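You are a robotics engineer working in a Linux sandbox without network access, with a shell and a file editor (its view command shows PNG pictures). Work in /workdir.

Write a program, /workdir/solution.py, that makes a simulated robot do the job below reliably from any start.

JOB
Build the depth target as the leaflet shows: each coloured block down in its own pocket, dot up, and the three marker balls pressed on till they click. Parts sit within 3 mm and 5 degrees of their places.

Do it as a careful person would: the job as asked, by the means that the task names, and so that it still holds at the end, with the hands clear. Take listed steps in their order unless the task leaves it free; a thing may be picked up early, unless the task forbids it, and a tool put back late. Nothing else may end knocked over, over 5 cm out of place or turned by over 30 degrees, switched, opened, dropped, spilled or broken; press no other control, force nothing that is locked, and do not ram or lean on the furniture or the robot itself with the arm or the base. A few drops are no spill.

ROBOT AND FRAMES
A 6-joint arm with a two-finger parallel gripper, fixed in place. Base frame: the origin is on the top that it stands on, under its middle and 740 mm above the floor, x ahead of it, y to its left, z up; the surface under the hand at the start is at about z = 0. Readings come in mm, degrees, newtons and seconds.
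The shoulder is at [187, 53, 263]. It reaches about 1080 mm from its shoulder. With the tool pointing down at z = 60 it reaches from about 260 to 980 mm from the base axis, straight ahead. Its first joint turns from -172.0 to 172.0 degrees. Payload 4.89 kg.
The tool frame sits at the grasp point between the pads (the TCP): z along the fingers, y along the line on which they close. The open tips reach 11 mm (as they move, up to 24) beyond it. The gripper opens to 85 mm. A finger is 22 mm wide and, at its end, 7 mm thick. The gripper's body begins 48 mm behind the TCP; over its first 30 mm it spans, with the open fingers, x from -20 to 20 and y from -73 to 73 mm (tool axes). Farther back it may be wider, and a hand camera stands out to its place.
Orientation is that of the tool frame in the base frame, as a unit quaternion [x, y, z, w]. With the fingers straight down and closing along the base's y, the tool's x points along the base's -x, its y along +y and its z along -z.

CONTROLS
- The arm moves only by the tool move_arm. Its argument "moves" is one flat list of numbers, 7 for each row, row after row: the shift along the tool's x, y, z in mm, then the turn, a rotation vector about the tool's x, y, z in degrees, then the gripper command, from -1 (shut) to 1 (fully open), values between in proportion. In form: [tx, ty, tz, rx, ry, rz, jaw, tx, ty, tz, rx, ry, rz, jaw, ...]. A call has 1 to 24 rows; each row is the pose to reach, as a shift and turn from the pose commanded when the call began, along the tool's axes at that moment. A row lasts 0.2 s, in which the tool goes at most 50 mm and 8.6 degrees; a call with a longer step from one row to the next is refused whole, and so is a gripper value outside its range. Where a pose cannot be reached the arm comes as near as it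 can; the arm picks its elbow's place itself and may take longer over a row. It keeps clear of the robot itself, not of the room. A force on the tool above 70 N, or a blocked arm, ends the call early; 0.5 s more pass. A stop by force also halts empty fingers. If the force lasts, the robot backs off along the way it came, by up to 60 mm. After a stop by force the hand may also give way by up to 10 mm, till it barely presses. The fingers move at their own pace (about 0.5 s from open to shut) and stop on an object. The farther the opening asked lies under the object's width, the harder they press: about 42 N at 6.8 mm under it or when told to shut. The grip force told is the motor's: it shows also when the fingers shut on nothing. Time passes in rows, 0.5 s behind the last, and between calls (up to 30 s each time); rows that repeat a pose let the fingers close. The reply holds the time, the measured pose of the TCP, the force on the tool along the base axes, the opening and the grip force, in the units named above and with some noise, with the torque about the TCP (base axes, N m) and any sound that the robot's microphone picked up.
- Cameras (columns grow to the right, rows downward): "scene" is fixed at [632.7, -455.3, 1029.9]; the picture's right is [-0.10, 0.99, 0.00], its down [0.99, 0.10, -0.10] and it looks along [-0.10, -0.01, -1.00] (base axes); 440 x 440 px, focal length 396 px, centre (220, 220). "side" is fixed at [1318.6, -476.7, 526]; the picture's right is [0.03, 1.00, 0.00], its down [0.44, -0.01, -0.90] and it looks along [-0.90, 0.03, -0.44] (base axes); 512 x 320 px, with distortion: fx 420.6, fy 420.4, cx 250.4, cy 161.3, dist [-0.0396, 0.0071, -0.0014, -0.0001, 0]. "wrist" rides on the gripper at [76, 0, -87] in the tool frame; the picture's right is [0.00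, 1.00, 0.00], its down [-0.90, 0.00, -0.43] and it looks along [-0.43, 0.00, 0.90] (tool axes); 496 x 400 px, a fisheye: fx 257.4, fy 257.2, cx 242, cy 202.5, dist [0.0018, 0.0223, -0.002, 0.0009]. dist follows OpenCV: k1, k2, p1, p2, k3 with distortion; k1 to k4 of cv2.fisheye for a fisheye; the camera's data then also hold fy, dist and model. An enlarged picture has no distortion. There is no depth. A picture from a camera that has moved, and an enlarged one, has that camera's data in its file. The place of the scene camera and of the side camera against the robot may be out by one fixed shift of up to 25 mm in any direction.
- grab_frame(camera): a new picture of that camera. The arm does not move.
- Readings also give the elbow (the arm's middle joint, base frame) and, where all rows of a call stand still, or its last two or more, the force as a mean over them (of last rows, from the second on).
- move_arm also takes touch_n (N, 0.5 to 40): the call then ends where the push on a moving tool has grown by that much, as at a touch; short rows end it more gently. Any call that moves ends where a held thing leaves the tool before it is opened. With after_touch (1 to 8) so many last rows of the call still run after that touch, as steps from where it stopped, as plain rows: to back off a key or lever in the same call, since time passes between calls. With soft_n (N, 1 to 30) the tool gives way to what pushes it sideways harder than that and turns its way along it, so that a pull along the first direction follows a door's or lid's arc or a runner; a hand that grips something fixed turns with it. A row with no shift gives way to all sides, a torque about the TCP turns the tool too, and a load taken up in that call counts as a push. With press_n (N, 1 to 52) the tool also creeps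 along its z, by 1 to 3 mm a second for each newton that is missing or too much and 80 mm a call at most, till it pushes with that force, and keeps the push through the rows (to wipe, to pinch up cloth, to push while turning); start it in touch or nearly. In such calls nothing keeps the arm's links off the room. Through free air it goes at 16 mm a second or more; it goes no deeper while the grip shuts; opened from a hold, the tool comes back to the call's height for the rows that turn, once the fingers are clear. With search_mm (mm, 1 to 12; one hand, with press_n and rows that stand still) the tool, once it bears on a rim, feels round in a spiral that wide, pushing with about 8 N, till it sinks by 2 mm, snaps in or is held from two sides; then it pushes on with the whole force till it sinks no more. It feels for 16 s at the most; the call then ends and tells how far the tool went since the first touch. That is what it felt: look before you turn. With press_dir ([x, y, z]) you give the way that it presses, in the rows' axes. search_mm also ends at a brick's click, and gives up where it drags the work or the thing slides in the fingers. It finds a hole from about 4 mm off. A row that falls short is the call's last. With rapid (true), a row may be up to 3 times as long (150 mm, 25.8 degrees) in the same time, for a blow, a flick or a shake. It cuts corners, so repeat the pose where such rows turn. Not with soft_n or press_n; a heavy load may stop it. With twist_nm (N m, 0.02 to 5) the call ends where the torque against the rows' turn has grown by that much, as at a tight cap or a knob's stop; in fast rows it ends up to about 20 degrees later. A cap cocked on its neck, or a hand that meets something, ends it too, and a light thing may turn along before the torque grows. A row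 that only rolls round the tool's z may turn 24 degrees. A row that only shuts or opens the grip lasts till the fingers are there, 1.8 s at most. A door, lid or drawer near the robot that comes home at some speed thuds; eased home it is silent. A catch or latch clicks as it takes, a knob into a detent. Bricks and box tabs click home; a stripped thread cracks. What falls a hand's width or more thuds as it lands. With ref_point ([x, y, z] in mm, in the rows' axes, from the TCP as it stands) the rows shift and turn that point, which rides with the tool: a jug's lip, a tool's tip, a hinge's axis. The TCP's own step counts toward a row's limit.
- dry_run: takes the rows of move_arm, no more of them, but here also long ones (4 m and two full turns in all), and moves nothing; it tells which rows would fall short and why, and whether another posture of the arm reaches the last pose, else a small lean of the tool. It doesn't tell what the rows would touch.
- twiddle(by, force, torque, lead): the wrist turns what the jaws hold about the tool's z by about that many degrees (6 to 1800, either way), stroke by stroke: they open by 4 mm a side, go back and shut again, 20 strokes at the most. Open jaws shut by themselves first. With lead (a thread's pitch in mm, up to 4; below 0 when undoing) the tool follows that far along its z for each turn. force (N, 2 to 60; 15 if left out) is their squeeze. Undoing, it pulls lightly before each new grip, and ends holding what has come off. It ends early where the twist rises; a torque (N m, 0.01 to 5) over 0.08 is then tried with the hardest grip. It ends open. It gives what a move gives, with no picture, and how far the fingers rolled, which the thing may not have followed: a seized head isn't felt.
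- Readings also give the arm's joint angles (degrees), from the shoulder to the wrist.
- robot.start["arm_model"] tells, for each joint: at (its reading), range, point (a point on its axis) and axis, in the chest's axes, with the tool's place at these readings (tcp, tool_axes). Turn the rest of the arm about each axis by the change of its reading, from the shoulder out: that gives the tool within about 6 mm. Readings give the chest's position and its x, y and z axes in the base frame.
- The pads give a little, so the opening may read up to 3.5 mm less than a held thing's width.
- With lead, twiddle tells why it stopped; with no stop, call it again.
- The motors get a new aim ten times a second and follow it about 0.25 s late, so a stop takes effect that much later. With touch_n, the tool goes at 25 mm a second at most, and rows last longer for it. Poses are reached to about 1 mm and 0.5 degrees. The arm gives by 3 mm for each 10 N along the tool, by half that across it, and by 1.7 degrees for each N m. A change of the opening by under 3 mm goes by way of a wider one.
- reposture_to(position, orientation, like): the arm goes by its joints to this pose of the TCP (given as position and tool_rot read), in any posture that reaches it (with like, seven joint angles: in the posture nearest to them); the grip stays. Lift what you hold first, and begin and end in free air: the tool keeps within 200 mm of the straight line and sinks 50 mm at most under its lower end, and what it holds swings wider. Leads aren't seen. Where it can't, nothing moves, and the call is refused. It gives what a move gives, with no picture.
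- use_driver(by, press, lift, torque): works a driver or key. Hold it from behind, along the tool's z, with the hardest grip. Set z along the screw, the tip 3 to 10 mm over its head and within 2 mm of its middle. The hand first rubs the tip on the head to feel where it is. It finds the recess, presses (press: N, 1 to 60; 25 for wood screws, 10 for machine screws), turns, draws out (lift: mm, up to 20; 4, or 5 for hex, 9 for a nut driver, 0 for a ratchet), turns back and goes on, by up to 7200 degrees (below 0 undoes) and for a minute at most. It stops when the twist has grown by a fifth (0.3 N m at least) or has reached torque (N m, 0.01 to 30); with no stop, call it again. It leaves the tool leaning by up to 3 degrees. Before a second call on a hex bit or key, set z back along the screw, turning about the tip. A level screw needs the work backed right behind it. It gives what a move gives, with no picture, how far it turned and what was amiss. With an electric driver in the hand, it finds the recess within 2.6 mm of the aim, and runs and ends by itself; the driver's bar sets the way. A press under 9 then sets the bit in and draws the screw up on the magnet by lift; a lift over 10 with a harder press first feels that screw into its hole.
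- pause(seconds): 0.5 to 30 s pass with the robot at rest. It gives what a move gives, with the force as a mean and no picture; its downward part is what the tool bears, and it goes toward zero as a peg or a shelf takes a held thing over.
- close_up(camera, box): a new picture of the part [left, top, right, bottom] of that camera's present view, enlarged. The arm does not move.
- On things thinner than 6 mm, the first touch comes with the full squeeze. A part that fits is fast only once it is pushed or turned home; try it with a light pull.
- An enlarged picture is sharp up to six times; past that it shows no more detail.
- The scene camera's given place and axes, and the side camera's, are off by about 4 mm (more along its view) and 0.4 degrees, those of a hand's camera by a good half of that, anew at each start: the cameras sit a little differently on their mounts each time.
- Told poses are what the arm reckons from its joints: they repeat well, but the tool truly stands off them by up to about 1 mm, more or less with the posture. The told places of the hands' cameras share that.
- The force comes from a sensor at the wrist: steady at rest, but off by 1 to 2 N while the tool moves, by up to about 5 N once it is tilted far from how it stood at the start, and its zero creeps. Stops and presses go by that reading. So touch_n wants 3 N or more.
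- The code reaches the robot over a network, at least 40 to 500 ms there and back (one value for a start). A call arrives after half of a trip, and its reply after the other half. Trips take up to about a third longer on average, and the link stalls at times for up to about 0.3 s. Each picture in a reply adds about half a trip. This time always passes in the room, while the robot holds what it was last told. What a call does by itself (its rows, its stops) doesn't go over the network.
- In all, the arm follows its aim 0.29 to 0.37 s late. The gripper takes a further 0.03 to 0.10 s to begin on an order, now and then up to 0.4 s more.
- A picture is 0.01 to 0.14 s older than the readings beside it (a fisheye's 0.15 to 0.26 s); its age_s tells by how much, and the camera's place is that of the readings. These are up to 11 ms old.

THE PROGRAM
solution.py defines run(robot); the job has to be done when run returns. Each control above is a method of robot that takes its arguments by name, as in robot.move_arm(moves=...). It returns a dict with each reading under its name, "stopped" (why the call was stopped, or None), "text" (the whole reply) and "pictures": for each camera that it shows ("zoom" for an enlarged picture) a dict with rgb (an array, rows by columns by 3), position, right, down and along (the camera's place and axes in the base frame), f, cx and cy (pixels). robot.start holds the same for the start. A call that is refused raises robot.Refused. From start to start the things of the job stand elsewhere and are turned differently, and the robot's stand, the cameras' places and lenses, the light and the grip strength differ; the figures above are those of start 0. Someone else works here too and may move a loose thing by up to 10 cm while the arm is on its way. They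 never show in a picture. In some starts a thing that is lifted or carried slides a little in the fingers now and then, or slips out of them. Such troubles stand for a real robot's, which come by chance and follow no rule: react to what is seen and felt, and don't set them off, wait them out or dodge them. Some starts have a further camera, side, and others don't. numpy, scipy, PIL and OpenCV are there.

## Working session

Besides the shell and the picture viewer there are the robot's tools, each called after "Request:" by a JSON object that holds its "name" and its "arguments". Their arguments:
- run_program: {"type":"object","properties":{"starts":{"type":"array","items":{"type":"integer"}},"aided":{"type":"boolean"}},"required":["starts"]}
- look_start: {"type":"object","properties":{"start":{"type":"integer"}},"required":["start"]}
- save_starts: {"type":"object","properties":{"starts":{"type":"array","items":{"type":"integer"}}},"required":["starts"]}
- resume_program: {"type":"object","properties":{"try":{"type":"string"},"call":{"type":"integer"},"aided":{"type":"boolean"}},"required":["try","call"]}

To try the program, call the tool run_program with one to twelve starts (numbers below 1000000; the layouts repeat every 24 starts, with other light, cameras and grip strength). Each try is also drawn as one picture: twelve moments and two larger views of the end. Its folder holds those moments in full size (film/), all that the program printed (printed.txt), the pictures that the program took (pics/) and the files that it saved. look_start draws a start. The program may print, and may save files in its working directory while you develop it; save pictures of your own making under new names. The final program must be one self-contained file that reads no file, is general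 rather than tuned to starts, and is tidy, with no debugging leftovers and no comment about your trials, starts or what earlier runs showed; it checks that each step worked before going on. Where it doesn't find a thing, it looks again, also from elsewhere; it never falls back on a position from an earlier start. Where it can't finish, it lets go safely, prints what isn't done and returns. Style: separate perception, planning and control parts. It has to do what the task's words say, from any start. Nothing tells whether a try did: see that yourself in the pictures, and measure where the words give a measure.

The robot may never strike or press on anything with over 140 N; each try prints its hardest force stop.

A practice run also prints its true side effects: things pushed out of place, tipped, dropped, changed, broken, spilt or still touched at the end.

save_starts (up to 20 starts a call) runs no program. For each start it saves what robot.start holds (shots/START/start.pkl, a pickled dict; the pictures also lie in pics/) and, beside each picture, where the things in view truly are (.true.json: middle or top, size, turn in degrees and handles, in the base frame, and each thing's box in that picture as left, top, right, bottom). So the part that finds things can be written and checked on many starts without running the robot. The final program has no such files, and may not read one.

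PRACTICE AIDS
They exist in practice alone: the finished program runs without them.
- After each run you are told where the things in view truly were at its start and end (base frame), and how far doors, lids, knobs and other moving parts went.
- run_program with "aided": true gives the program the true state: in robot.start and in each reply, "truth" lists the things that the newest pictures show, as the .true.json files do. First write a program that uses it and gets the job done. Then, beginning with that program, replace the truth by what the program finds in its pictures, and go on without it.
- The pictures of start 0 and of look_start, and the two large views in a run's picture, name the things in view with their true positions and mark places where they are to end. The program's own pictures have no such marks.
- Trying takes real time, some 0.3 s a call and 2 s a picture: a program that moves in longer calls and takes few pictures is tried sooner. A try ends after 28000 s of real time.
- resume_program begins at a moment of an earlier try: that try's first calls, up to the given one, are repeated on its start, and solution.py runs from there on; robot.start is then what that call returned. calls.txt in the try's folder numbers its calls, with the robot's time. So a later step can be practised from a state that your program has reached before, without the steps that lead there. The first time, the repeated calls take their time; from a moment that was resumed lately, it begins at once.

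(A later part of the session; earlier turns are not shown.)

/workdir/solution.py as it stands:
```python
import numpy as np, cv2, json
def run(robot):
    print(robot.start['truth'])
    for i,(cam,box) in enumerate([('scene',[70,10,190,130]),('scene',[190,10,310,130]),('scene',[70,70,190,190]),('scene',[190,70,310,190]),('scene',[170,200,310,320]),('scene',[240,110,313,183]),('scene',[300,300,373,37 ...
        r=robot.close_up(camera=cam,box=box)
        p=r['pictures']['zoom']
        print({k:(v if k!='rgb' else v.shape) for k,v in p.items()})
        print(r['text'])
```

View /workdir/m.png

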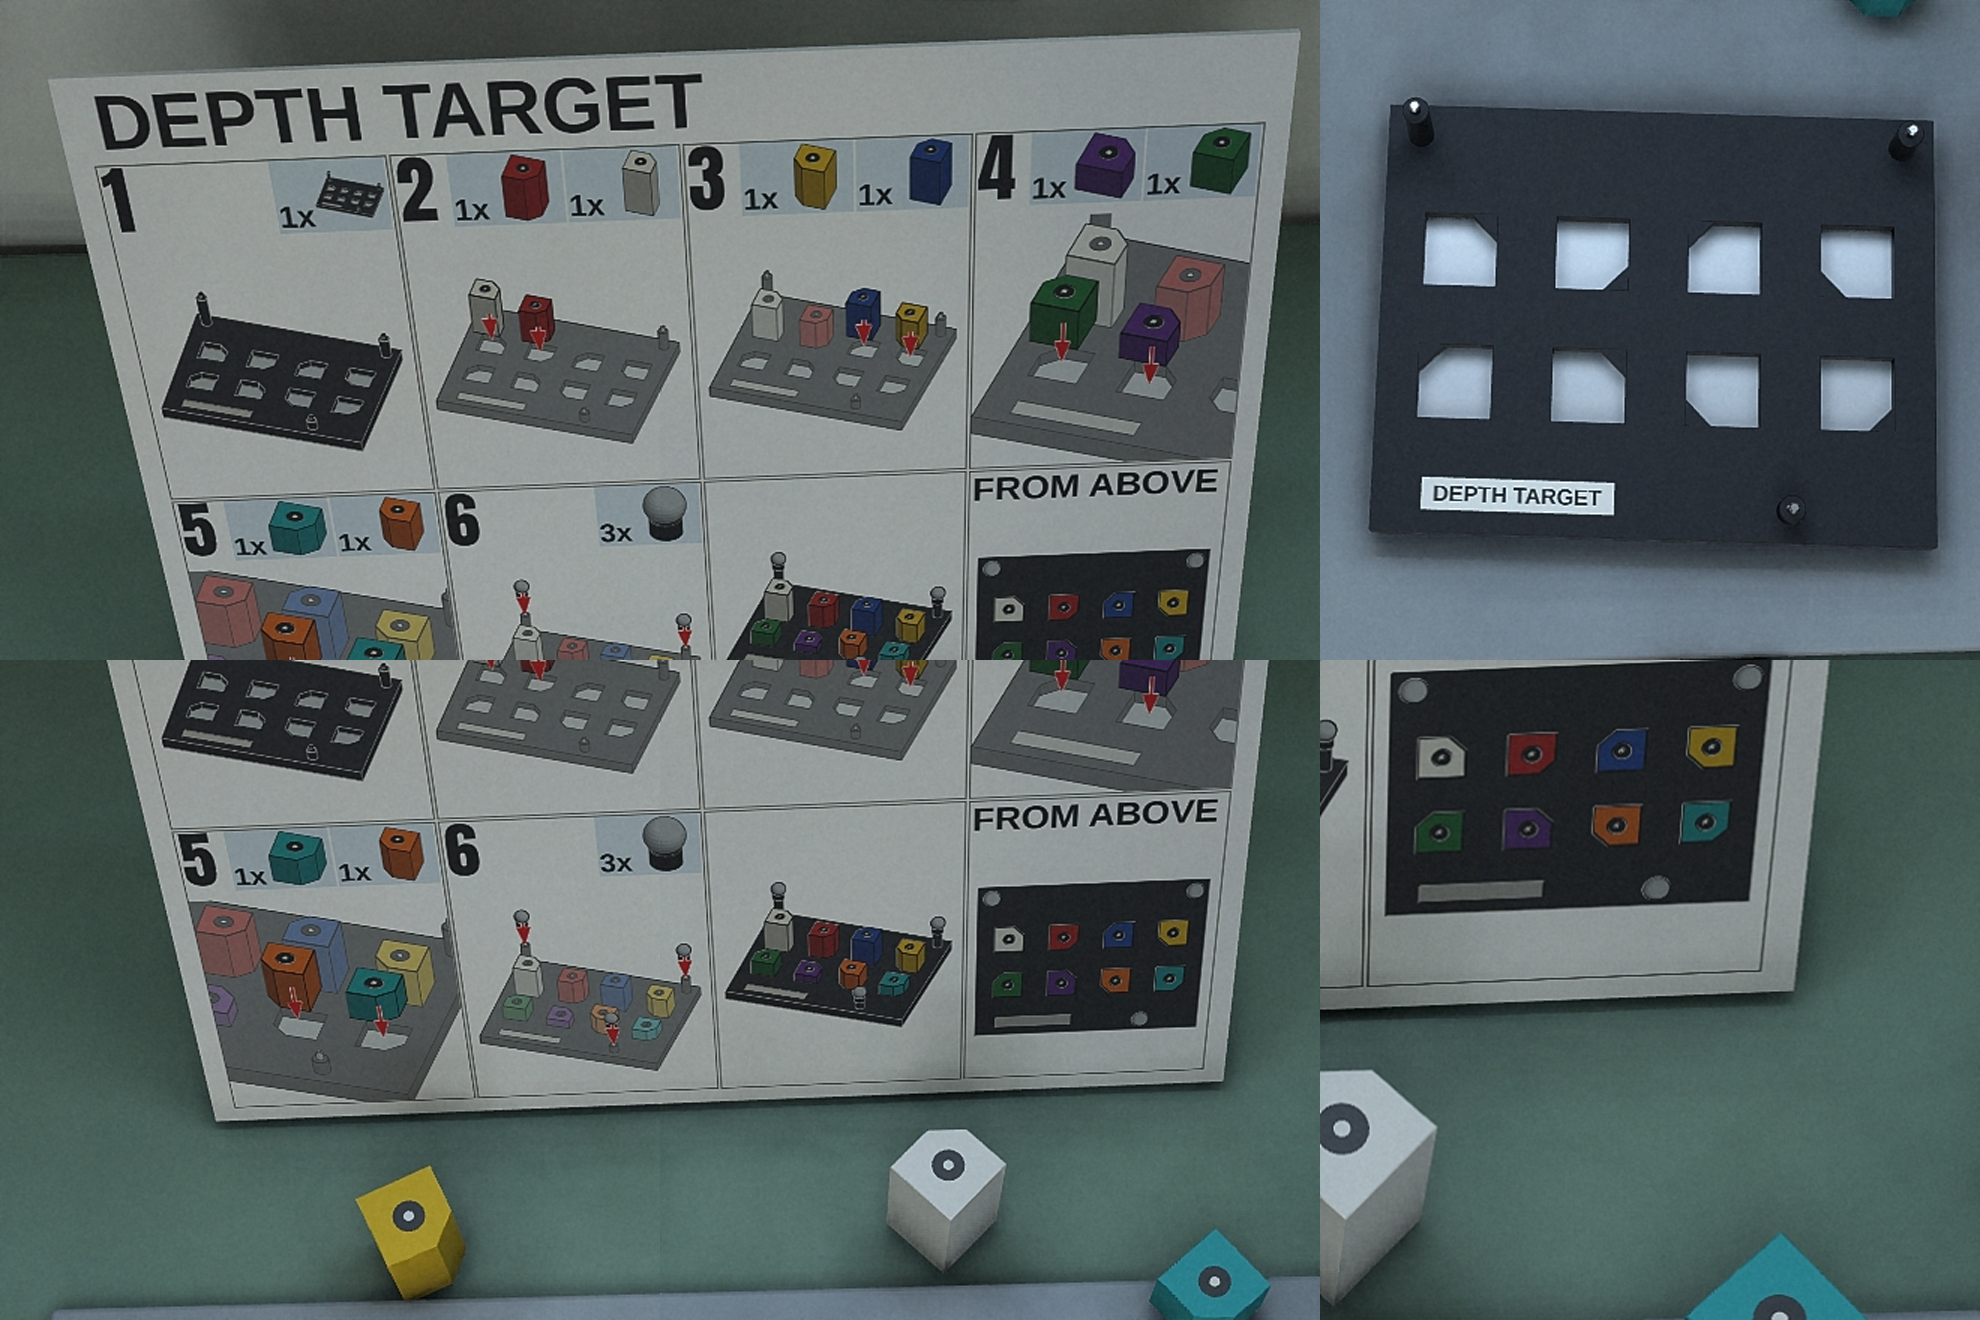

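View /workdir/runs/003_start11/film.png

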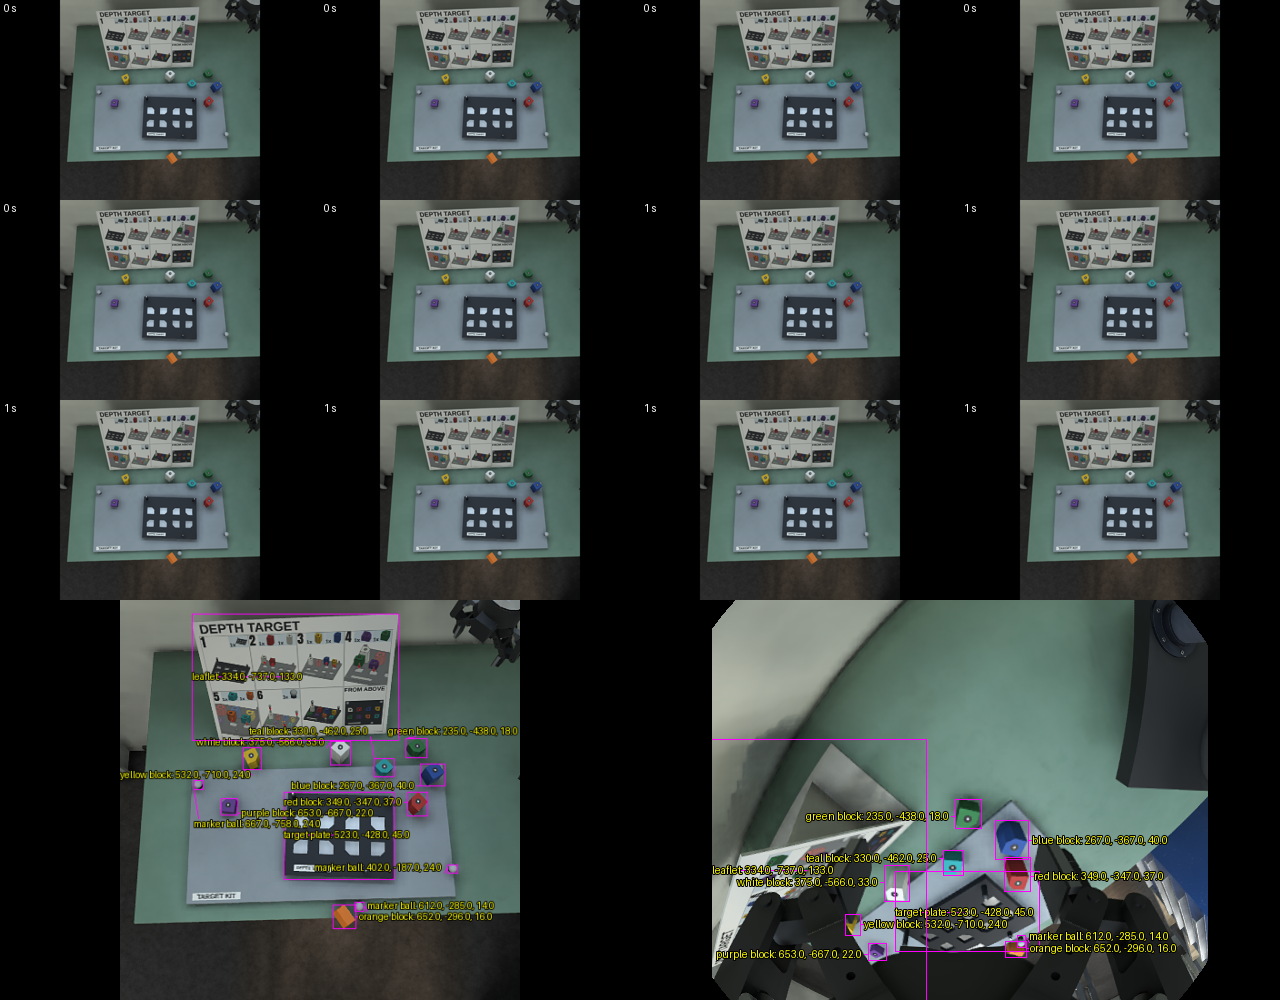

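```bash
cd /workdir; python3 -c "
import json,pickle
for s in range(12,24):
    d=json.load(open(f'shots/{s}/pics/000_scene.true.json'))
    print('start',s)
    print('; '.join(f\"{t['name'].split()[0]} {[int(c) for c in t['centre']]} y{int(t['yaw'])}\"+(f\" TILT{t['tilt']}\" if t['tilt'] else '') for t in d['things']))
for s in range(24):
    d=pickle.load(open(f'shots/{s}/start.pkl','rb'))
    w=d['pictures']['wrist'];c=d['pictures']['scene']
    print(s,d['position'],d['tool_rot'],d['joint angles'],list(d['pictures']),w['f'],w.get('model'),w['rgb'].shape,c['position'],c['f'],c.get('model'))
"
python3 -c "
import cv2,numpy as np
ims=[cv2.imread(f'shots/{s}/pics/000_scene.png') for s in range(12,24)]
cv2.imwrite('m.png',np.vstack([np.hstack(ims[i*4:i*4+4]) for i in range(3)]))
"
```

```text
start 12
target [449, -498, 45] y135; white [719, -706, 33] y-116; red [340, -626, 27] y-82; blue [225, -535, 15] y122 TILT90; yellow [654, -792, 24] y29; green [211, -464, 18] y131; purple [595, -648, 22] y-35; orange [497, -698, 31] y101; teal [304, -177, 15] y-40; marker [454, -732, 14] y168; marker [707, -488, 24] y-125; marker [511, -382, 24] y86; target [477, -470, 5] y135
start 13
target [670, -135, 45] y180; white [1027, -191, 33] y25; red [471, -67, 37] y-30; blue [314, 4, 16] y89 TILT90; yellow [725, -288, 24] y27; green [338, -116, 22] y62 TILT22; purple [590, 3, 22] y132; orange [858, -101, 31] y129; teal [481, 44, 25] y118; marker [963, -131, 24] y-136; marker [865, 44, 24] y158; marker [485, -254, 24] y-10; leaflet [756, -467, 133] y179
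start 14
target [705, -179, 45] y-83; white [969, -262, 43] y72; red [542, -61, 37] y22; blue [628, 90, 16] y97 TILT90; yellow [1029, -139, 28] y42 TILT21; green [335, -2, 18] y18; purple [872, -224, 22] y119; orange [940, -173, 31] y133; teal [546, -248, 25] y130; marker [866, 20, 24] y-72; marker [466, 0, 24] y-113; marker [917, -38, 24] y-64; target [694, -124, 5] y-177
start 15
target [769, -134, 45] y-180; white [924, -297, 33] y51; red [561, 46, 37] y-1; blue [447, -301, 15] y145 TILT90; yellow [1025, -153, 34] y149; green [500, -87, 28] y148; purple [947, -3, 22] y165; orange [1003, -283, 21] y-141; teal [682, -275, 15] y111; marker [931, -56, 24] y-162; marker [968, -184, 24] y-80; marker [547, -147, 24] y-72; target [769, -94, 5] y-180; leaflet [685, -438, 133] y-179
start 16
target [452, -494, 45] y134; white [522, -763, 33] y-32; red [331, -384, 37] y175; blue [214, -244, 30] y-130; yellow [512, -335, 34] y13; green [191, -478, 18] y-149; purple [768, -633, 18] y-148 TILT25; orange [670, -692, 31] y-37; teal [162, -384, 22] y107 TILT24; marker [674, -523, 24] y74; marker [709, -475, 24] y0; marker [361, -296, 24] y5; target [481, -466, 5] y134
start 17
target [488, -323, 44] y41 TILT1; white [836, -477, 43] y-136; red [368, -87, 27] y-134; blue [323, -139, 30] y103; yellow [654, -200, 34] y107; green [765, -218, 23] y78 TILT15; purple [636, -591, 17] y162 TILT24; orange [881, -403, 31] y-127; teal [389, -178, 25] y-160; marker [902, -505, 9] y53 TILT89; marker [774, -354, 24] y56; marker [317, -267, 14] y-10; leaflet [378, -591, 133] y131
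start 18
target [670, -135, 45] y-180; white [915, -153, 43] y-113; red [368, 10, 37] y-157; blue [336, -235, 30] y167; yellow [794, 32, 34] y14; green [314, -91, 18] y114; purple [778, -294, 12] y23; orange [1026, -190, 21] y52; teal [430, -99, 25] y18; marker [977, -150, 24] y91; marker [534, -277, 14] y177; marker [926, -96, 24] y88; leaflet [742, -452, 133] y-180
start 19
target [769, -134, 45] y-180; white [1060, 26, 43] y84; red [505, -69, 37] y37; blue [533, -159, 40] y-25; yellow [1045, -151, 34] y71; green [495, 31, 28] y-155; purple [948, -143, 22] y-40; orange [891, -295, 21] y-40; teal [701, 46, 25] y-33; marker [964, 28, 24] y1; marker [617, 63, 24] y-90; marker [684, -328, 9] y-177 TILT83; leaflet [811, -464, 133] y-180; target [769, -94, 5] y-180
start 20
target [719, -135, 45] y-180; white [807, -318, 16] y-11 TILT90; red [568, -301, 27] y35; blue [354, -90, 16] y-119 TILT90; yellow [649, -279, 24] y159; green [487, -221, 28] y87; purple [886, -135, 22] y-18; orange [1003, -243, 31] y-77; teal [397, -267, 20] y69 TILT23; marker [907, 42, 24] y73; marker [557, -54, 24] y-105; marker [869, 35, 24] y16; target [719, -95, 5] y-180
start 21
target [687, -210, 45] y164; white [1037, -287, 16] y52 TILT90; red [311, -136, 27] y101; blue [396, -142, 40] y-145; yellow [919, -294, 24] y-63; green [541, 35, 28] y5; purple [660, 30, 22] y87; orange [831, -10, 31] y-130; teal [330, -249, 15] y122; marker [1015, -100, 14] y-73; marker [349, -16, 14] y-39; marker [500, -297, 14] y106
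start 22
target [501, -375, 45] y-36; white [717, -691, 16] y-148 TILT90; red [433, -118, 37] y85; blue [591, -199, 40] y125; yellow [661, -537, 34] y-65; green [531, -154, 28] y129; purple [579, -550, 22] y77; orange [791, -390, 31] y-58; teal [478, -52, 25] y153; marker [781, -476, 24] y-47; marker [394, -35, 14] y161; marker [340, -154, 24] y4
start 23
target [765, -72, 45] y6; white [932, -262, 16] y-2 TILT90; red [652, -250, 27] y-85; blue [484, -173, 40] y-76; yellow [1009, -186, 34] y67; green [386, 6, 18] y-12; purple [883, 88, 22] y28; orange [1014, -87, 31] y128; teal [797, -228, 18] y-148 TILT18; marker [945, -59, 24] y21; marker [453, -10, 24] y153; marker [501, 34, 24] y58; target [720, -45, 5] y-180
0 [362.7, -378.6, 366.4] [0.0, 1.0, 0.001, -0.001] [-67.3, -2.1, 0.0, 103.8, 101.6, 90.0, -67.3] ['scene', 'wrist', 'side'] 257.4 fisheye (400, 496, 3) [ 632.7 -455.3 1029.9] 396.3 None
1 [549.6, -322.2, 259.3] [0.0, 1.0, 0.0, 0.0] [-46.5, 16.2, 0.0, 99.5, 115.6, 90.0, -46.5] ['scene', 'wrist', 'side'] 257.4 fisheye (400, 496, 3) [890.8 269.7 995.2] 417.0 None
2 [330.9, -277.3, 355.8] [-0.001, 1.0, 0.0, 0.0] [-65.9, -16.6, 0.0, 117.3, 100.6, 90.0, -66.0] ['scene', 'wrist', 'side'] 257.4 fisheye (400, 496, 3) [ 708.5 -297.1 1033.1] 419.6 None
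3 [602.5, -23.8, 298.5] [0.0, 1.0, 0.0, 0.0] [-16.8, 8.3, 0.0, 103.1, 111.4, 90.0, -16.8] ['scene', 'wrist', 'side'] 257.4 fisheye (400, 496, 3) [868.5 237.5 977.7] 514.8 None
4 [187.0, -463.4, 318.4] [0.0, 1.0, 0.0, 0.0] [-90.9, -1.2, 0.0, 110.2, 109.0, 90.0, -90.9] ['scene', 'wrist', 'side'] 257.4 fisheye (400, 496, 3) [ 749.  -326.6 1027.3] 389.7 None
5 [559.6, 97.9, 362.0] [0.001, 1.0, 0.0, 0.0] [-4.2, 1.3, 0.0, 101.1, 102.4, 90.0, -4.1] ['scene', 'wrist', 'side'] 257.4 fisheye (400, 496, 3) [ 824.3  251.9 1354.6] 604.4 None
6 [556.6, -97.9, 323.1] [0.0, 1.0, 0.0, 0.0] [-26.5, 2.1, 0.0, 106.1, 108.3, 90.0, -26.5] ['scene', 'wrist', 'side'] 257.4 fisheye (400, 496, 3) [ 626.9 -414.3 1011.6] 421.5 None
7 [634.5, -102.5, 282.6] [0.0, 1.0, 0.0, 0.0] [-23.4, 14.5, 0.0, 97.9, 112.5, 90.0, -23.4] ['scene', 'wrist', 'side'] 257.4 fisheye (400, 496, 3) [1028.5  160.9  954.5] 417.6 None
8 [608.6, -139.3, 272.9] [0.0, 1.0, 0.0, 0.0] [-28.0, 12.7, 0.0, 101.8, 114.5, 90.0, -27.9] ['scene', 'wrist', 'side'] 257.4 fisheye (400, 496, 3) [528.  352.  987.2] 402.3 None
9 [611.5, -193.6, 283.5] [0.0, 1.0, 0.0, 0.0] [-32.6, 14.5, 0.0, 97.8, 112.3, 90.0, -32.6] ['scene', 'wrist', 'side'] 257.4 fisheye (400, 496, 3) [ 501.6 -382.4 1065.7] 436.9 None
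10 [574.4, 95.8, 303.0] [0.0, 1.0, 0.0, 0.0] [-4.3, 5.4, 0.0, 105.7, 111.1, 90.0, -4.3] ['scene', 'wrist', 'side'] 257.4 fisheye (400, 496, 3) [793.2 248.7 957.6] 432.6 None
11 [116.3, -461.3, 296.7] [-0.002, 1.0, 0.001, 0.0] [-99.8, -2.3, 0.0, 114.7, 112.3, 90.1, -99.9] ['scene', 'wrist', 'side'] 257.4 fisheye (400, 496, 3) [ 684.9 -344.4 1020.4] 480.0 None
12 [383.0, -364.0, 310.5] [-0.001, 1.0, -0.001, 0.0] [-64.4, 0.0, 0.0, 110.3, 110.3, 90.0, -64.5] ['scene', 'wrist', 'side'] 257.4 fisheye (400, 496, 3) [ 802.4 -535.5  957.9] 533.2 None
13 [484.0, -401.5, 303.0] [-0.001, 1.0, 0.0, 0.0] [-56.7, 13.5, 0.0, 96.1, 109.6, 90.0, -56.8] ['scene', 'wrist', 'side'] 257.4 fisheye (400, 496, 3) [ 671.4  336.1 1337.2] 604.4 None
14 [609.4, -66.1, 326.8] [0.0, 1.0, 0.0, 0.001] [-20.9, 8.4, 0.0, 98.6, 107.1, 90.0, -20.9] ['scene', 'wrist', 'side'] 257.4 fisheye (400, 496, 3) [ 797.9   42.2 1036.9] 430.5 None
15 [613.1, -111.8, 316.4] [0.0, 1.0, 0.0, 0.0] [-25.2, 10.5, 0.0, 97.8, 108.3, 90.0, -25.1] ['scene', 'wrist', 'side'] 257.4 fisheye (400, 496, 3) [ 944.5 -137.2 1047.2] 423.9 None
16 [390.0, -196.1, 295.4] [0.0, 1.0, -0.001, -0.001] [-51.0, -14.6, 0.0, 125.0, 110.4, 90.2, -51.0] ['scene', 'wrist', 'side'] 257.4 fisheye (400, 496, 3) [ 953.7 -511.2 1318.4] 547.2 None
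17 [183.2, -406.5, 347.6] [0.0, 1.0, 0.0, -0.001] [-91.5, -10.6, 0.0, 114.1, 103.5, 90.1, -91.5] ['scene', 'wrist', 'side'] 257.4 fisheye (400, 496, 3) [ 797.2  -30.  1399.5] 532.3 None
18 [394.7, -444.0, 350.9] [-0.001, 1.0, 0.0, 0.0] [-66.9, 7.9, 0.0, 95.5, 103.4, 90.0, -67.0] ['scene', 'wrist', 'side'] 257.4 fisheye (400, 496, 3) [ 512.7  280.4 1293.3] 537.4 None
19 [540.0, -344.7, 297.8] [0.001, 1.0, -0.001, 0.0] [-48.7, 14.8, 0.0, 95.2, 110.1, 90.0, -48.6] ['scene', 'wrist', 'side'] 257.4 fisheye (400, 496, 3) [ 750.1  213.5 1336.2] 604.4 None
20 [511.2, -213.6, 322.0] [0.0, 1.0, 0.0, 0.0] [-40.8, 1.4, 0.0, 107.0, 108.4, 90.0, -40.8] ['scene', 'wrist', 'side'] 257.4 fisheye (400, 496, 3) [ 941.5   79.  1042.5] 395.3 None
21 [464.3, 191.1, 293.8] [-0.001, 1.0, 0.0, 0.0] [7.9, -4.8, 0.0, 117.4, 112.6, 90.0, 7.8] ['scene', 'wrist', 'side'] 257.4 fisheye (400, 496, 3) [ 618.3  250.4 1403.1] 593.5 None
22 [464.9, 98.6, 308.8] [-0.001, 1.0, 0.0, -0.001] [-5.1, -10.2, 0.0, 119.6, 109.4, 90.0, -5.2] ['scene', 'wrist', 'side'] 257.4 fisheye (400, 496, 3) [ 648.8 -147.5 1052.7] 466.8 None
23 [454.9, -206.5, 311.1] [0.0, 1.0, 0.0, 0.0] [-45.1, -5.9, 0.0, 115.7, 109.8, 90.0, -45.1] ['scene', 'wrist', 'side'] 257.4 fisheye (400, 496, 3) [ 741.7  191.5 1036.3] 451.7 None
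```

View /workdir/m.png

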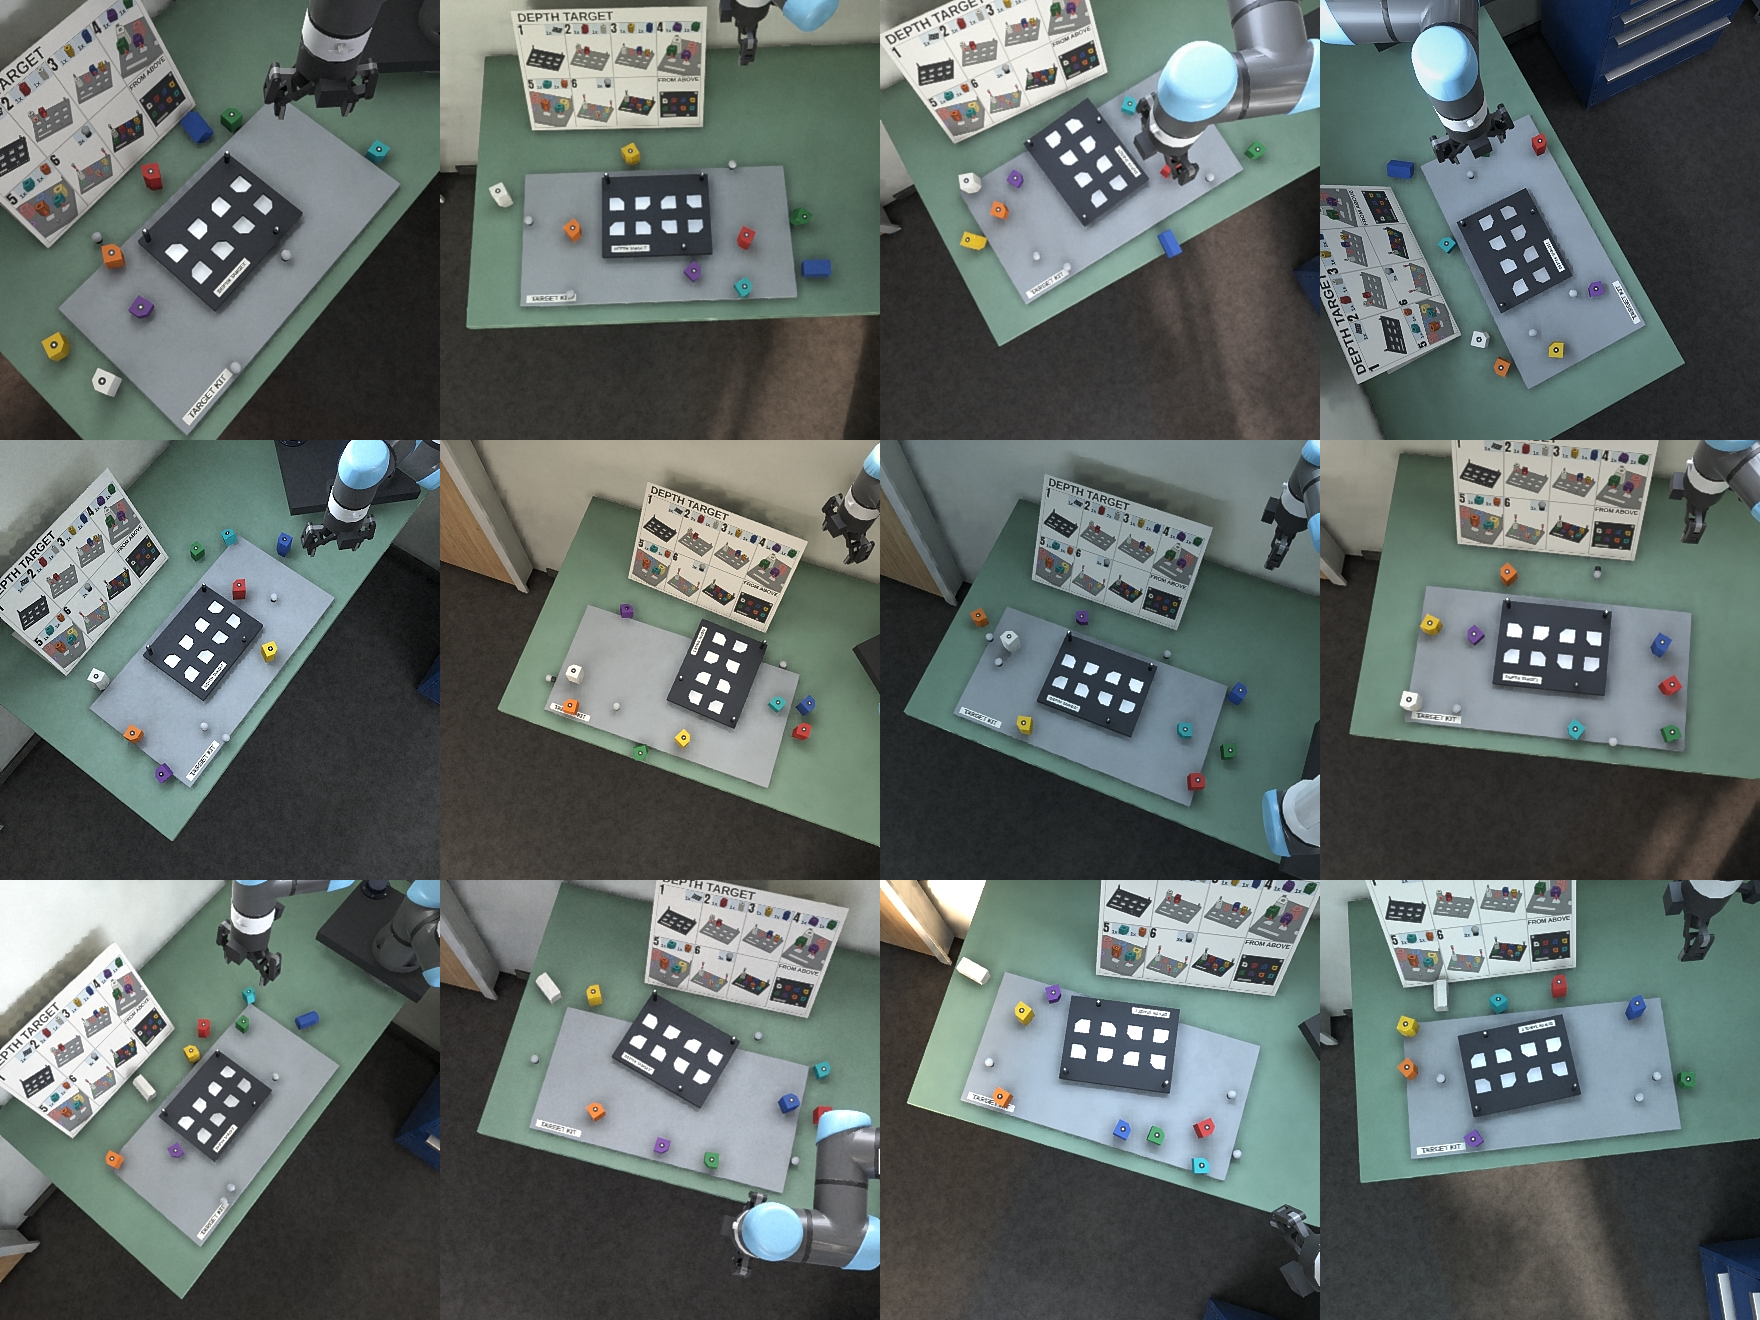

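```bash
mkdir -p /workdir/src /workdir/dev; cd /workdir; cat > dev/basic.py <<'E'
import numpy as np, cv2, json, pickle, time
from scipy.spatial.transform import Rotation as Rot
def down(yaw, tilt=0):
    # yaw: direction of the tool's x (camera side)
    R=Rot.from_euler('z',yaw,degrees=True).as_matrix()@np.diag([1.,-1,-1])
    return R@Rot.from_euler('y',tilt,degrees=True).as_matrix()
class A:
    def __init__(s,robot):
        s.r=robot; s.last=robot.start
        s.p=np.array(robot.start['position']); s.R=Rot.from_quat(robot.start['tool_rot']).as_matrix(); s.jaw=1; s.log=[]
    def go(s,p,R=None,jaw=None,step=45,**kw):
        R=s.R if R is None else R; p=np.array(p,float)
        if jaw is not None: s.jaw=jaw
        d=s.R.T@(p-s.p); rv=Rot.from_matrix(s.R.T@R).as_rotvec(degrees=True)
        n=int(max(1,np.ceil(np.linalg.norm(d)/step),np.ceil(np.linalg.norm(rv)/8.3)))
        if n>23:
            p2=(p+s.p)/2; R2=s.R@Rot.from_rotvec(rv/2,degrees=True).as_matrix()
            s.go(p2,R2,step=step); return s.go(p,R,step=step,**kw)
        rows=[[*(d*k/n),*(rv*k/n),s.jaw] for k in list(range(1,n+1))+[n]]
        t=time.time()
        s.last=s.r.move_arm(moves=[float(x) for r in rows for x in r],**kw)
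        s.p,s.R=p,R
        print('go',np.round(p,1),'->',s.last['position'],'rot err',np.round(Rot.from_matrix(R.T@Rot.from_quat(s.last['tool_rot']).as_matrix()).as_rotvec(degrees=True),2),s.last['stopped'],list(s.last['pictures']),s.last['contact_force'],s.last['grip_width'],s.last['grip_force'],'t',s.last['time_s'],'real',round(time.time()-t,1))
        return s.last
    def pic(s,cam='wrist',box=None,tag=''):
        t=time.time()
        r=s.r.grab_frame(camera=cam) if box is None else s.r.close_up(camera=cam,box=[int(b) for b in box])
        p=list(r['pictures'].values())[0]
        print('pic',cam,box,{k:(v if k!='rgb' else v.shape) for k,v in p.items()},'real',round(time.time()-t,1))
        s.log.append(dict(tag=tag,cam=cam,box=box,pic=p,read={k:v for k,v in s.last.items() if k!='pictures'}))
        return p
    def save(s):
        pickle.dump(s.log,open('log.pkl','wb'))
E
cat dev/basic.py - > solution.py <<'E'
def run(robot):
    a=A(robot)
    a.go(a.p+[0,0,100])
    print(a.last['text']); print(a.last.keys())
    a.go([523-70,-428+70,380],down(135))
    a.pic()
    a.pic(box=[124,100,372,300])
    a.go([523-10,-428+10,180],down(135))
    a.pic()
    a.pic(box=[94,70,402,318])
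    a.pic(box=[20,20,144,120])
    a.go([523,-428,180],down(222))
    a.pic()
    a.pic(box=[94,70,402,318])
    a.go([523,-428,180],down(222),jaw=-0.25)
    a.pic()
    a.pic('side')
    print(a.last['text'])
    print(robot.dry_run(moves=[600,0,0,0,0,0,1])['text'])
    a.save()
E
```

```text
(no output)
```

Request:
{"name": "run_program", "arguments": {"starts": [11]}}

```text
start 11: the program ran to its end; ended at 12 s after 15 calls; force stops 0; side effects: none; picture: runs/004_start11/film.png
truly, at the start (base frame, mm): target plate middle [523.0, -428.0, 45.0], turned 132.0 degrees; white block middle [375.0, -566.0, 33.0], turned -180.0 degrees; red block middle [349.0, -347.0, 37.0], turned -95.0 degrees; blue block middle [267.0, -367.0, 40.0], turned 163.0 degrees; yellow block middle [532.0, -710.0, 24.0], turned 69.0 degrees; green block middle [235.0, -438.0, 18.0], turned -14.0 degrees; purple block middle [653.0, -667.0, 22.0], turned -142.0 degrees; orange block middle [652.0, -296.0, 16.0], turned 73.0 degrees; teal block middle [330.0, -462.0, 25.0], turned -5.0 degrees; marker ball middle [667.0, -758.0, 24.0], turned -160.0 degrees; marker ball middle [402.0, -187.0, 24.0], turned 30.0 degrees; marker ball middle [612.0, -285.0, 14.0], turned -12.0 degrees; leaflet middle [334.0, -737.0, 133.0], turned 136.0 degrees
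truly, at the end (base frame, mm): target plate middle [523.0, -428.0, 45.0], turned 132.0 degrees; white block middle [375.0, -566.0, 33.0], turned -180.0 degrees; red block middle [349.0, -347.0, 37.0], turned -95.0 degrees; blue block middle [267.0, -367.0, 40.0], turned 163.0 degrees; yellow block middle [532.0, -710.0, 24.0], turned 69.0 degrees; green block middle [235.0, -438.0, 18.0], turned -14.0 degrees; purple block middle [653.0, -667.0, 22.0], turned -142.0 degrees; orange block middle [652.0, -296.0, 16.0], turned 73.0 degrees; teal block middle [330.0, -462.0, 25.0], turned -5.0 degrees; marker ball middle [667.0, -758.0, 24.0], turned -160.0 degrees; marker ball middle [402.0, -187.0, 24.0], turned 30.0 degrees; marker ball middle [612.0, -285.0, 14.0], turned -12.0 degrees; target kit board middle [548.0, -470.0, 5.0], turned 135.0 degrees; leaflet middle [334.0, -737.0, 133.0], turned 136.0 degrees
.0, 'cx': 235.3, 'cy': 264.1, 'age_s': 0.236, 'rgb': (496, 496, 3)} real 1.1
pic wrist [20, 20, 144, 120] {'position': array([ 459.1, -365.1,  266.4]), 'right': array([7.064e-01, 7.078e-01, 4.000e-04]), 'down': array([ 0.6388, -0.6379,  0.4301]), 'along': array([ 0.3047, -0.3035, -0.9028]), 'f': 476.7, 'cx': 693.4, 'cy': 616.5, 'age_s': 0.227, 'rgb': (496, 496, 3)} real 1.0
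go [ 523. -428.  180.] -> [523.0, -429.0, 179.8] rot err [-0.25  0.02  0.06] None [] [-0.4, 0.4, -0.1] 85.3 0.1 t 9.7 real 2.1
pic wrist None {'position': array([ 466.6, -479.9,  266.2]), 'right': array([-0.6683,  0.7439,  0.0037]), 'down': array([0.6724, 0.6019, 0.431 ]), 'along': array([ 0.3183,  0.2905, -0.9024]), 'f': 257.4, 'cx': 242.0, 'cy': 202.5, 'fy': 257.2, 'dist': array([ 0.0018,  0.0223, -0.002 ,  0.0009]), 'model': 'fisheye', 'age_s': 0.248, 'rgb': (400, 496, 3)} real 1.7
pic wrist [94, 70, 402, 318] {'position': array([ 466.6, -479.9,  266.2]), 'right': array([-0.6681,  0.744 ,  0.0036]), 'down': array([0.6725, 0.6018, 0.431 ]), 'along': array([ 0.3184,  0.2904, -0.9024]), 'f': 329.0, 'cx': 235.3, 'cy': 264.1, 'age_s': 0.248, 'rgb': (496, 496, 3)} real 1.1
go [ 523. -428.  180.] -> [523.0, -429.1, 179.8] rot err [-0.25  0.02  0.06] None [] [-0.6, 0.5, -0.1] 32.0 0.0 t 11.4 real 1.3
pic wrist None {'position': array([ 466.6, -479.9,  266.2]), 'right': array([-0.6677,  0.7444,  0.0036]), 'down': array([0.6728, 0.6015, 0.431 ]), 'along': array([ 0.3186,  0.2902, -0.9024]), 'f': 257.4, 'cx': 242.0, 'cy': 202.5, 'fy': 257.2, 'dist': array([ 0.0018,  0.0223, -0.002 ,  0.0009]), 'model': 'fisheye', 'age_s': 0.239, 'rgb': (400, 496, 3)} real 1.9
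pic side None {'position': array([1313.5, -645.6,  478.7]), 'right': array([0.2016, 0.9795, 0.    ]), 'down': array([ 0.3682, -0.0758, -0.9267]), 'along': array([-0.9076,  0.1868, -0.3759]), 'f': 420.6, 'cx': 250.4, 'cy': 161.3, 'fy': 420.4, 'dist': array([-0.0396,  0.0071, -0.0014, -0.0001,  0.    ]), 'model': 'radial', 'age_s': 0.126, 'rgb': (320, 512, 3)} real 0.7
time_s: 11.4
position: [523.0, -429.1, 179.8]
tool_rot: [-0.358, 0.934, 0.002, -0.001]
contact_force: [-0.6, 0.5, -0.1]
mean force: [-0.59, 0.53, -0.03]
torque: [-0.07, -0.08, 0.0]
grip_width: 32.0
grip_force: 0.0
joint angles: [-55.1, 27.0, 0.0, 97.1, 123.9, 90.0, -97.0]
elbow: [175.9, -154.0, 642.0]
joints allow a turn about the tool's z of: [270.0, -70.0]
chest position: [0.1, 0.1, 262.9]
chest axes: [[1.0, 0.0, 0.0], [0.0, 1.0, 0.0], [0.0, 0.0, 1.0]]
every row is in reach
```

```bash
cd /workdir; ls runs/004_start11; grep -E '^(go|dict)' runs/004_start11/printed.txt; grep -E '^pic' runs/004_start11/printed.txt | sed -E "s/'right.*'f'/f/" | cut -c1-220; cat > dev/mont.py <<'E'
import cv2,numpy as np
def mont(ims,cols,size=500,out='/workdir/m.png',rgb=True):
    t=[]
    for i in ims:
        if i.ndim==2: i=cv2.cvtColor(i.astype(np.uint8),cv2.COLOR_GRAY2RGB)
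        s=size/max(i.shape[:2]); j=cv2.resize(i,None,fx=s,fy=s,interpolation=cv2.INTER_CUBIC if s>1 else cv2.INTER_AREA)
        c=np.zeros((size,size,3),np.uint8); c[:j.shape[0],:j.shape[1]]=j[:size,:size]; t.append(c)
    while len(t)%cols: t.append(t[0]*0)
    m=np.vstack([np.hstack(t[k:k+cols]) for k in range(0,len(t),cols)])
    cv2.imwrite(out,m[...,::-1] if rgb else m)
E
python3 -c "
import sys;sys.path.insert(0,'dev');from mont import *;import pickle
L=pickle.load(open('runs/004_start11/log.pkl','rb'))
mont([l['pic']['rgb'] for l in L],3,560)"
```

```text
calls.txt
film
film.png
log.pkl
pics
printed.txt
solution.py
go [ 116.3 -461.3  396.7] -> [116.2, -461.4, 396.5] rot err [ 0.11  0.   -0.  ] None [] [-0.1, 0.0, -0.5] 85.3 0.1 t 1.6 real 1.3
dict_keys(['stopped', 'text', 'time_s', 'position', 'tool_rot', 'contact_force', 'torque', 'grip_width', 'grip_force', 'joint angles', 'elbow', "joints allow a turn about the tool's z of", 'chest position', 'chest axes', 'pictures'])
go [ 453. -358.  380.] -> [453.7, -358.2, 379.6] rot err [-0.11  0.04 -0.08] None [] [-1.3, -0.3, 0.8] 85.3 0.1 t 4.1 real 2.1
go [ 513. -418.  180.] -> [512.9, -418.4, 179.6] rot err [ 0.04  0.11 -0.08] None [] [-0.6, 0.2, 0.7] 85.3 0.0 t 6.3 real 1.6
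go [ 523. -428.  180.] -> [523.0, -429.0, 179.8] rot err [-0.25  0.02  0.06] None [] [-0.4, 0.4, -0.1] 85.3 0.1 t 9.7 real 2.1
go [ 523. -428.  180.] -> [523.0, -429.1, 179.8] rot err [-0.25  0.02  0.06] None [] [-0.6, 0.5, -0.1] 32.0 0.0 t 11.4 real 1.3
pic wrist None {'position': array([ 399.8, -304.8,  466.3]), f: 257.4, 'cx': 242.0, 'cy': 202.5, 'fy': 257.2, 'dist': array([ 0.0018,  0.0223, -0.002 ,  0.0009]), 'model': 'fisheye', 'age_s': 0.243, 'rgb': (400, 496, 3)}
pic wrist [124, 100, 372, 300] {'position': array([ 399.8, -304.7,  466.4]), f: 447.8, 'cx': 233.7, 'cy': 253.5, 'age_s': 0.233, 'rgb': (496, 496, 3)} real 1.3
pic wrist None {'position': array([ 459.1, -365.1,  266.3]), f: 257.4, 'cx': 242.0, 'cy': 202.5, 'fy': 257.2, 'dist': array([ 0.0018,  0.0223, -0.002 ,  0.0009]), 'model': 'fisheye', 'age_s': 0.236, 'rgb': (400, 496, 3)}
pic wrist [94, 70, 402, 318] {'position': array([ 459.1, -365.1,  266.3]), f: 329.0, 'cx': 235.3, 'cy': 264.1, 'age_s': 0.236, 'rgb': (496, 496, 3)} real 1.1
pic wrist [20, 20, 144, 120] {'position': array([ 459.1, -365.1,  266.4]), f: 476.7, 'cx': 693.4, 'cy': 616.5, 'age_s': 0.227, 'rgb': (496, 496, 3)} real 1.0
pic wrist None {'position': array([ 466.6, -479.9,  266.2]), f: 257.4, 'cx': 242.0, 'cy': 202.5, 'fy': 257.2, 'dist': array([ 0.0018,  0.0223, -0.002 ,  0.0009]), 'model': 'fisheye', 'age_s': 0.248, 'rgb': (400, 496, 3)}
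pic wrist [94, 70, 402, 318] {'position': array([ 466.6, -479.9,  266.2]), f: 329.0, 'cx': 235.3, 'cy': 264.1, 'age_s': 0.248, 'rgb': (496, 496, 3)} real 1.1
pic wrist None {'position': array([ 466.6, -479.9,  266.2]), f: 257.4, 'cx': 242.0, 'cy': 202.5, 'fy': 257.2, 'dist': array([ 0.0018,  0.0223, -0.002 ,  0.0009]), 'model': 'fisheye', 'age_s': 0.239, 'rgb': (400, 496, 3)}
pic side None {'position': array([1313.5, -645.6,  478.7]), f: 420.6, 'cx': 250.4, 'cy': 161.3, 'fy': 420.4, 'dist': array([-0.0396,  0.0071, -0.0014, -0.0001,  0.    ]), 'model': 'radial', 'age_s': 0.126, 'rgb': (320, 5
```

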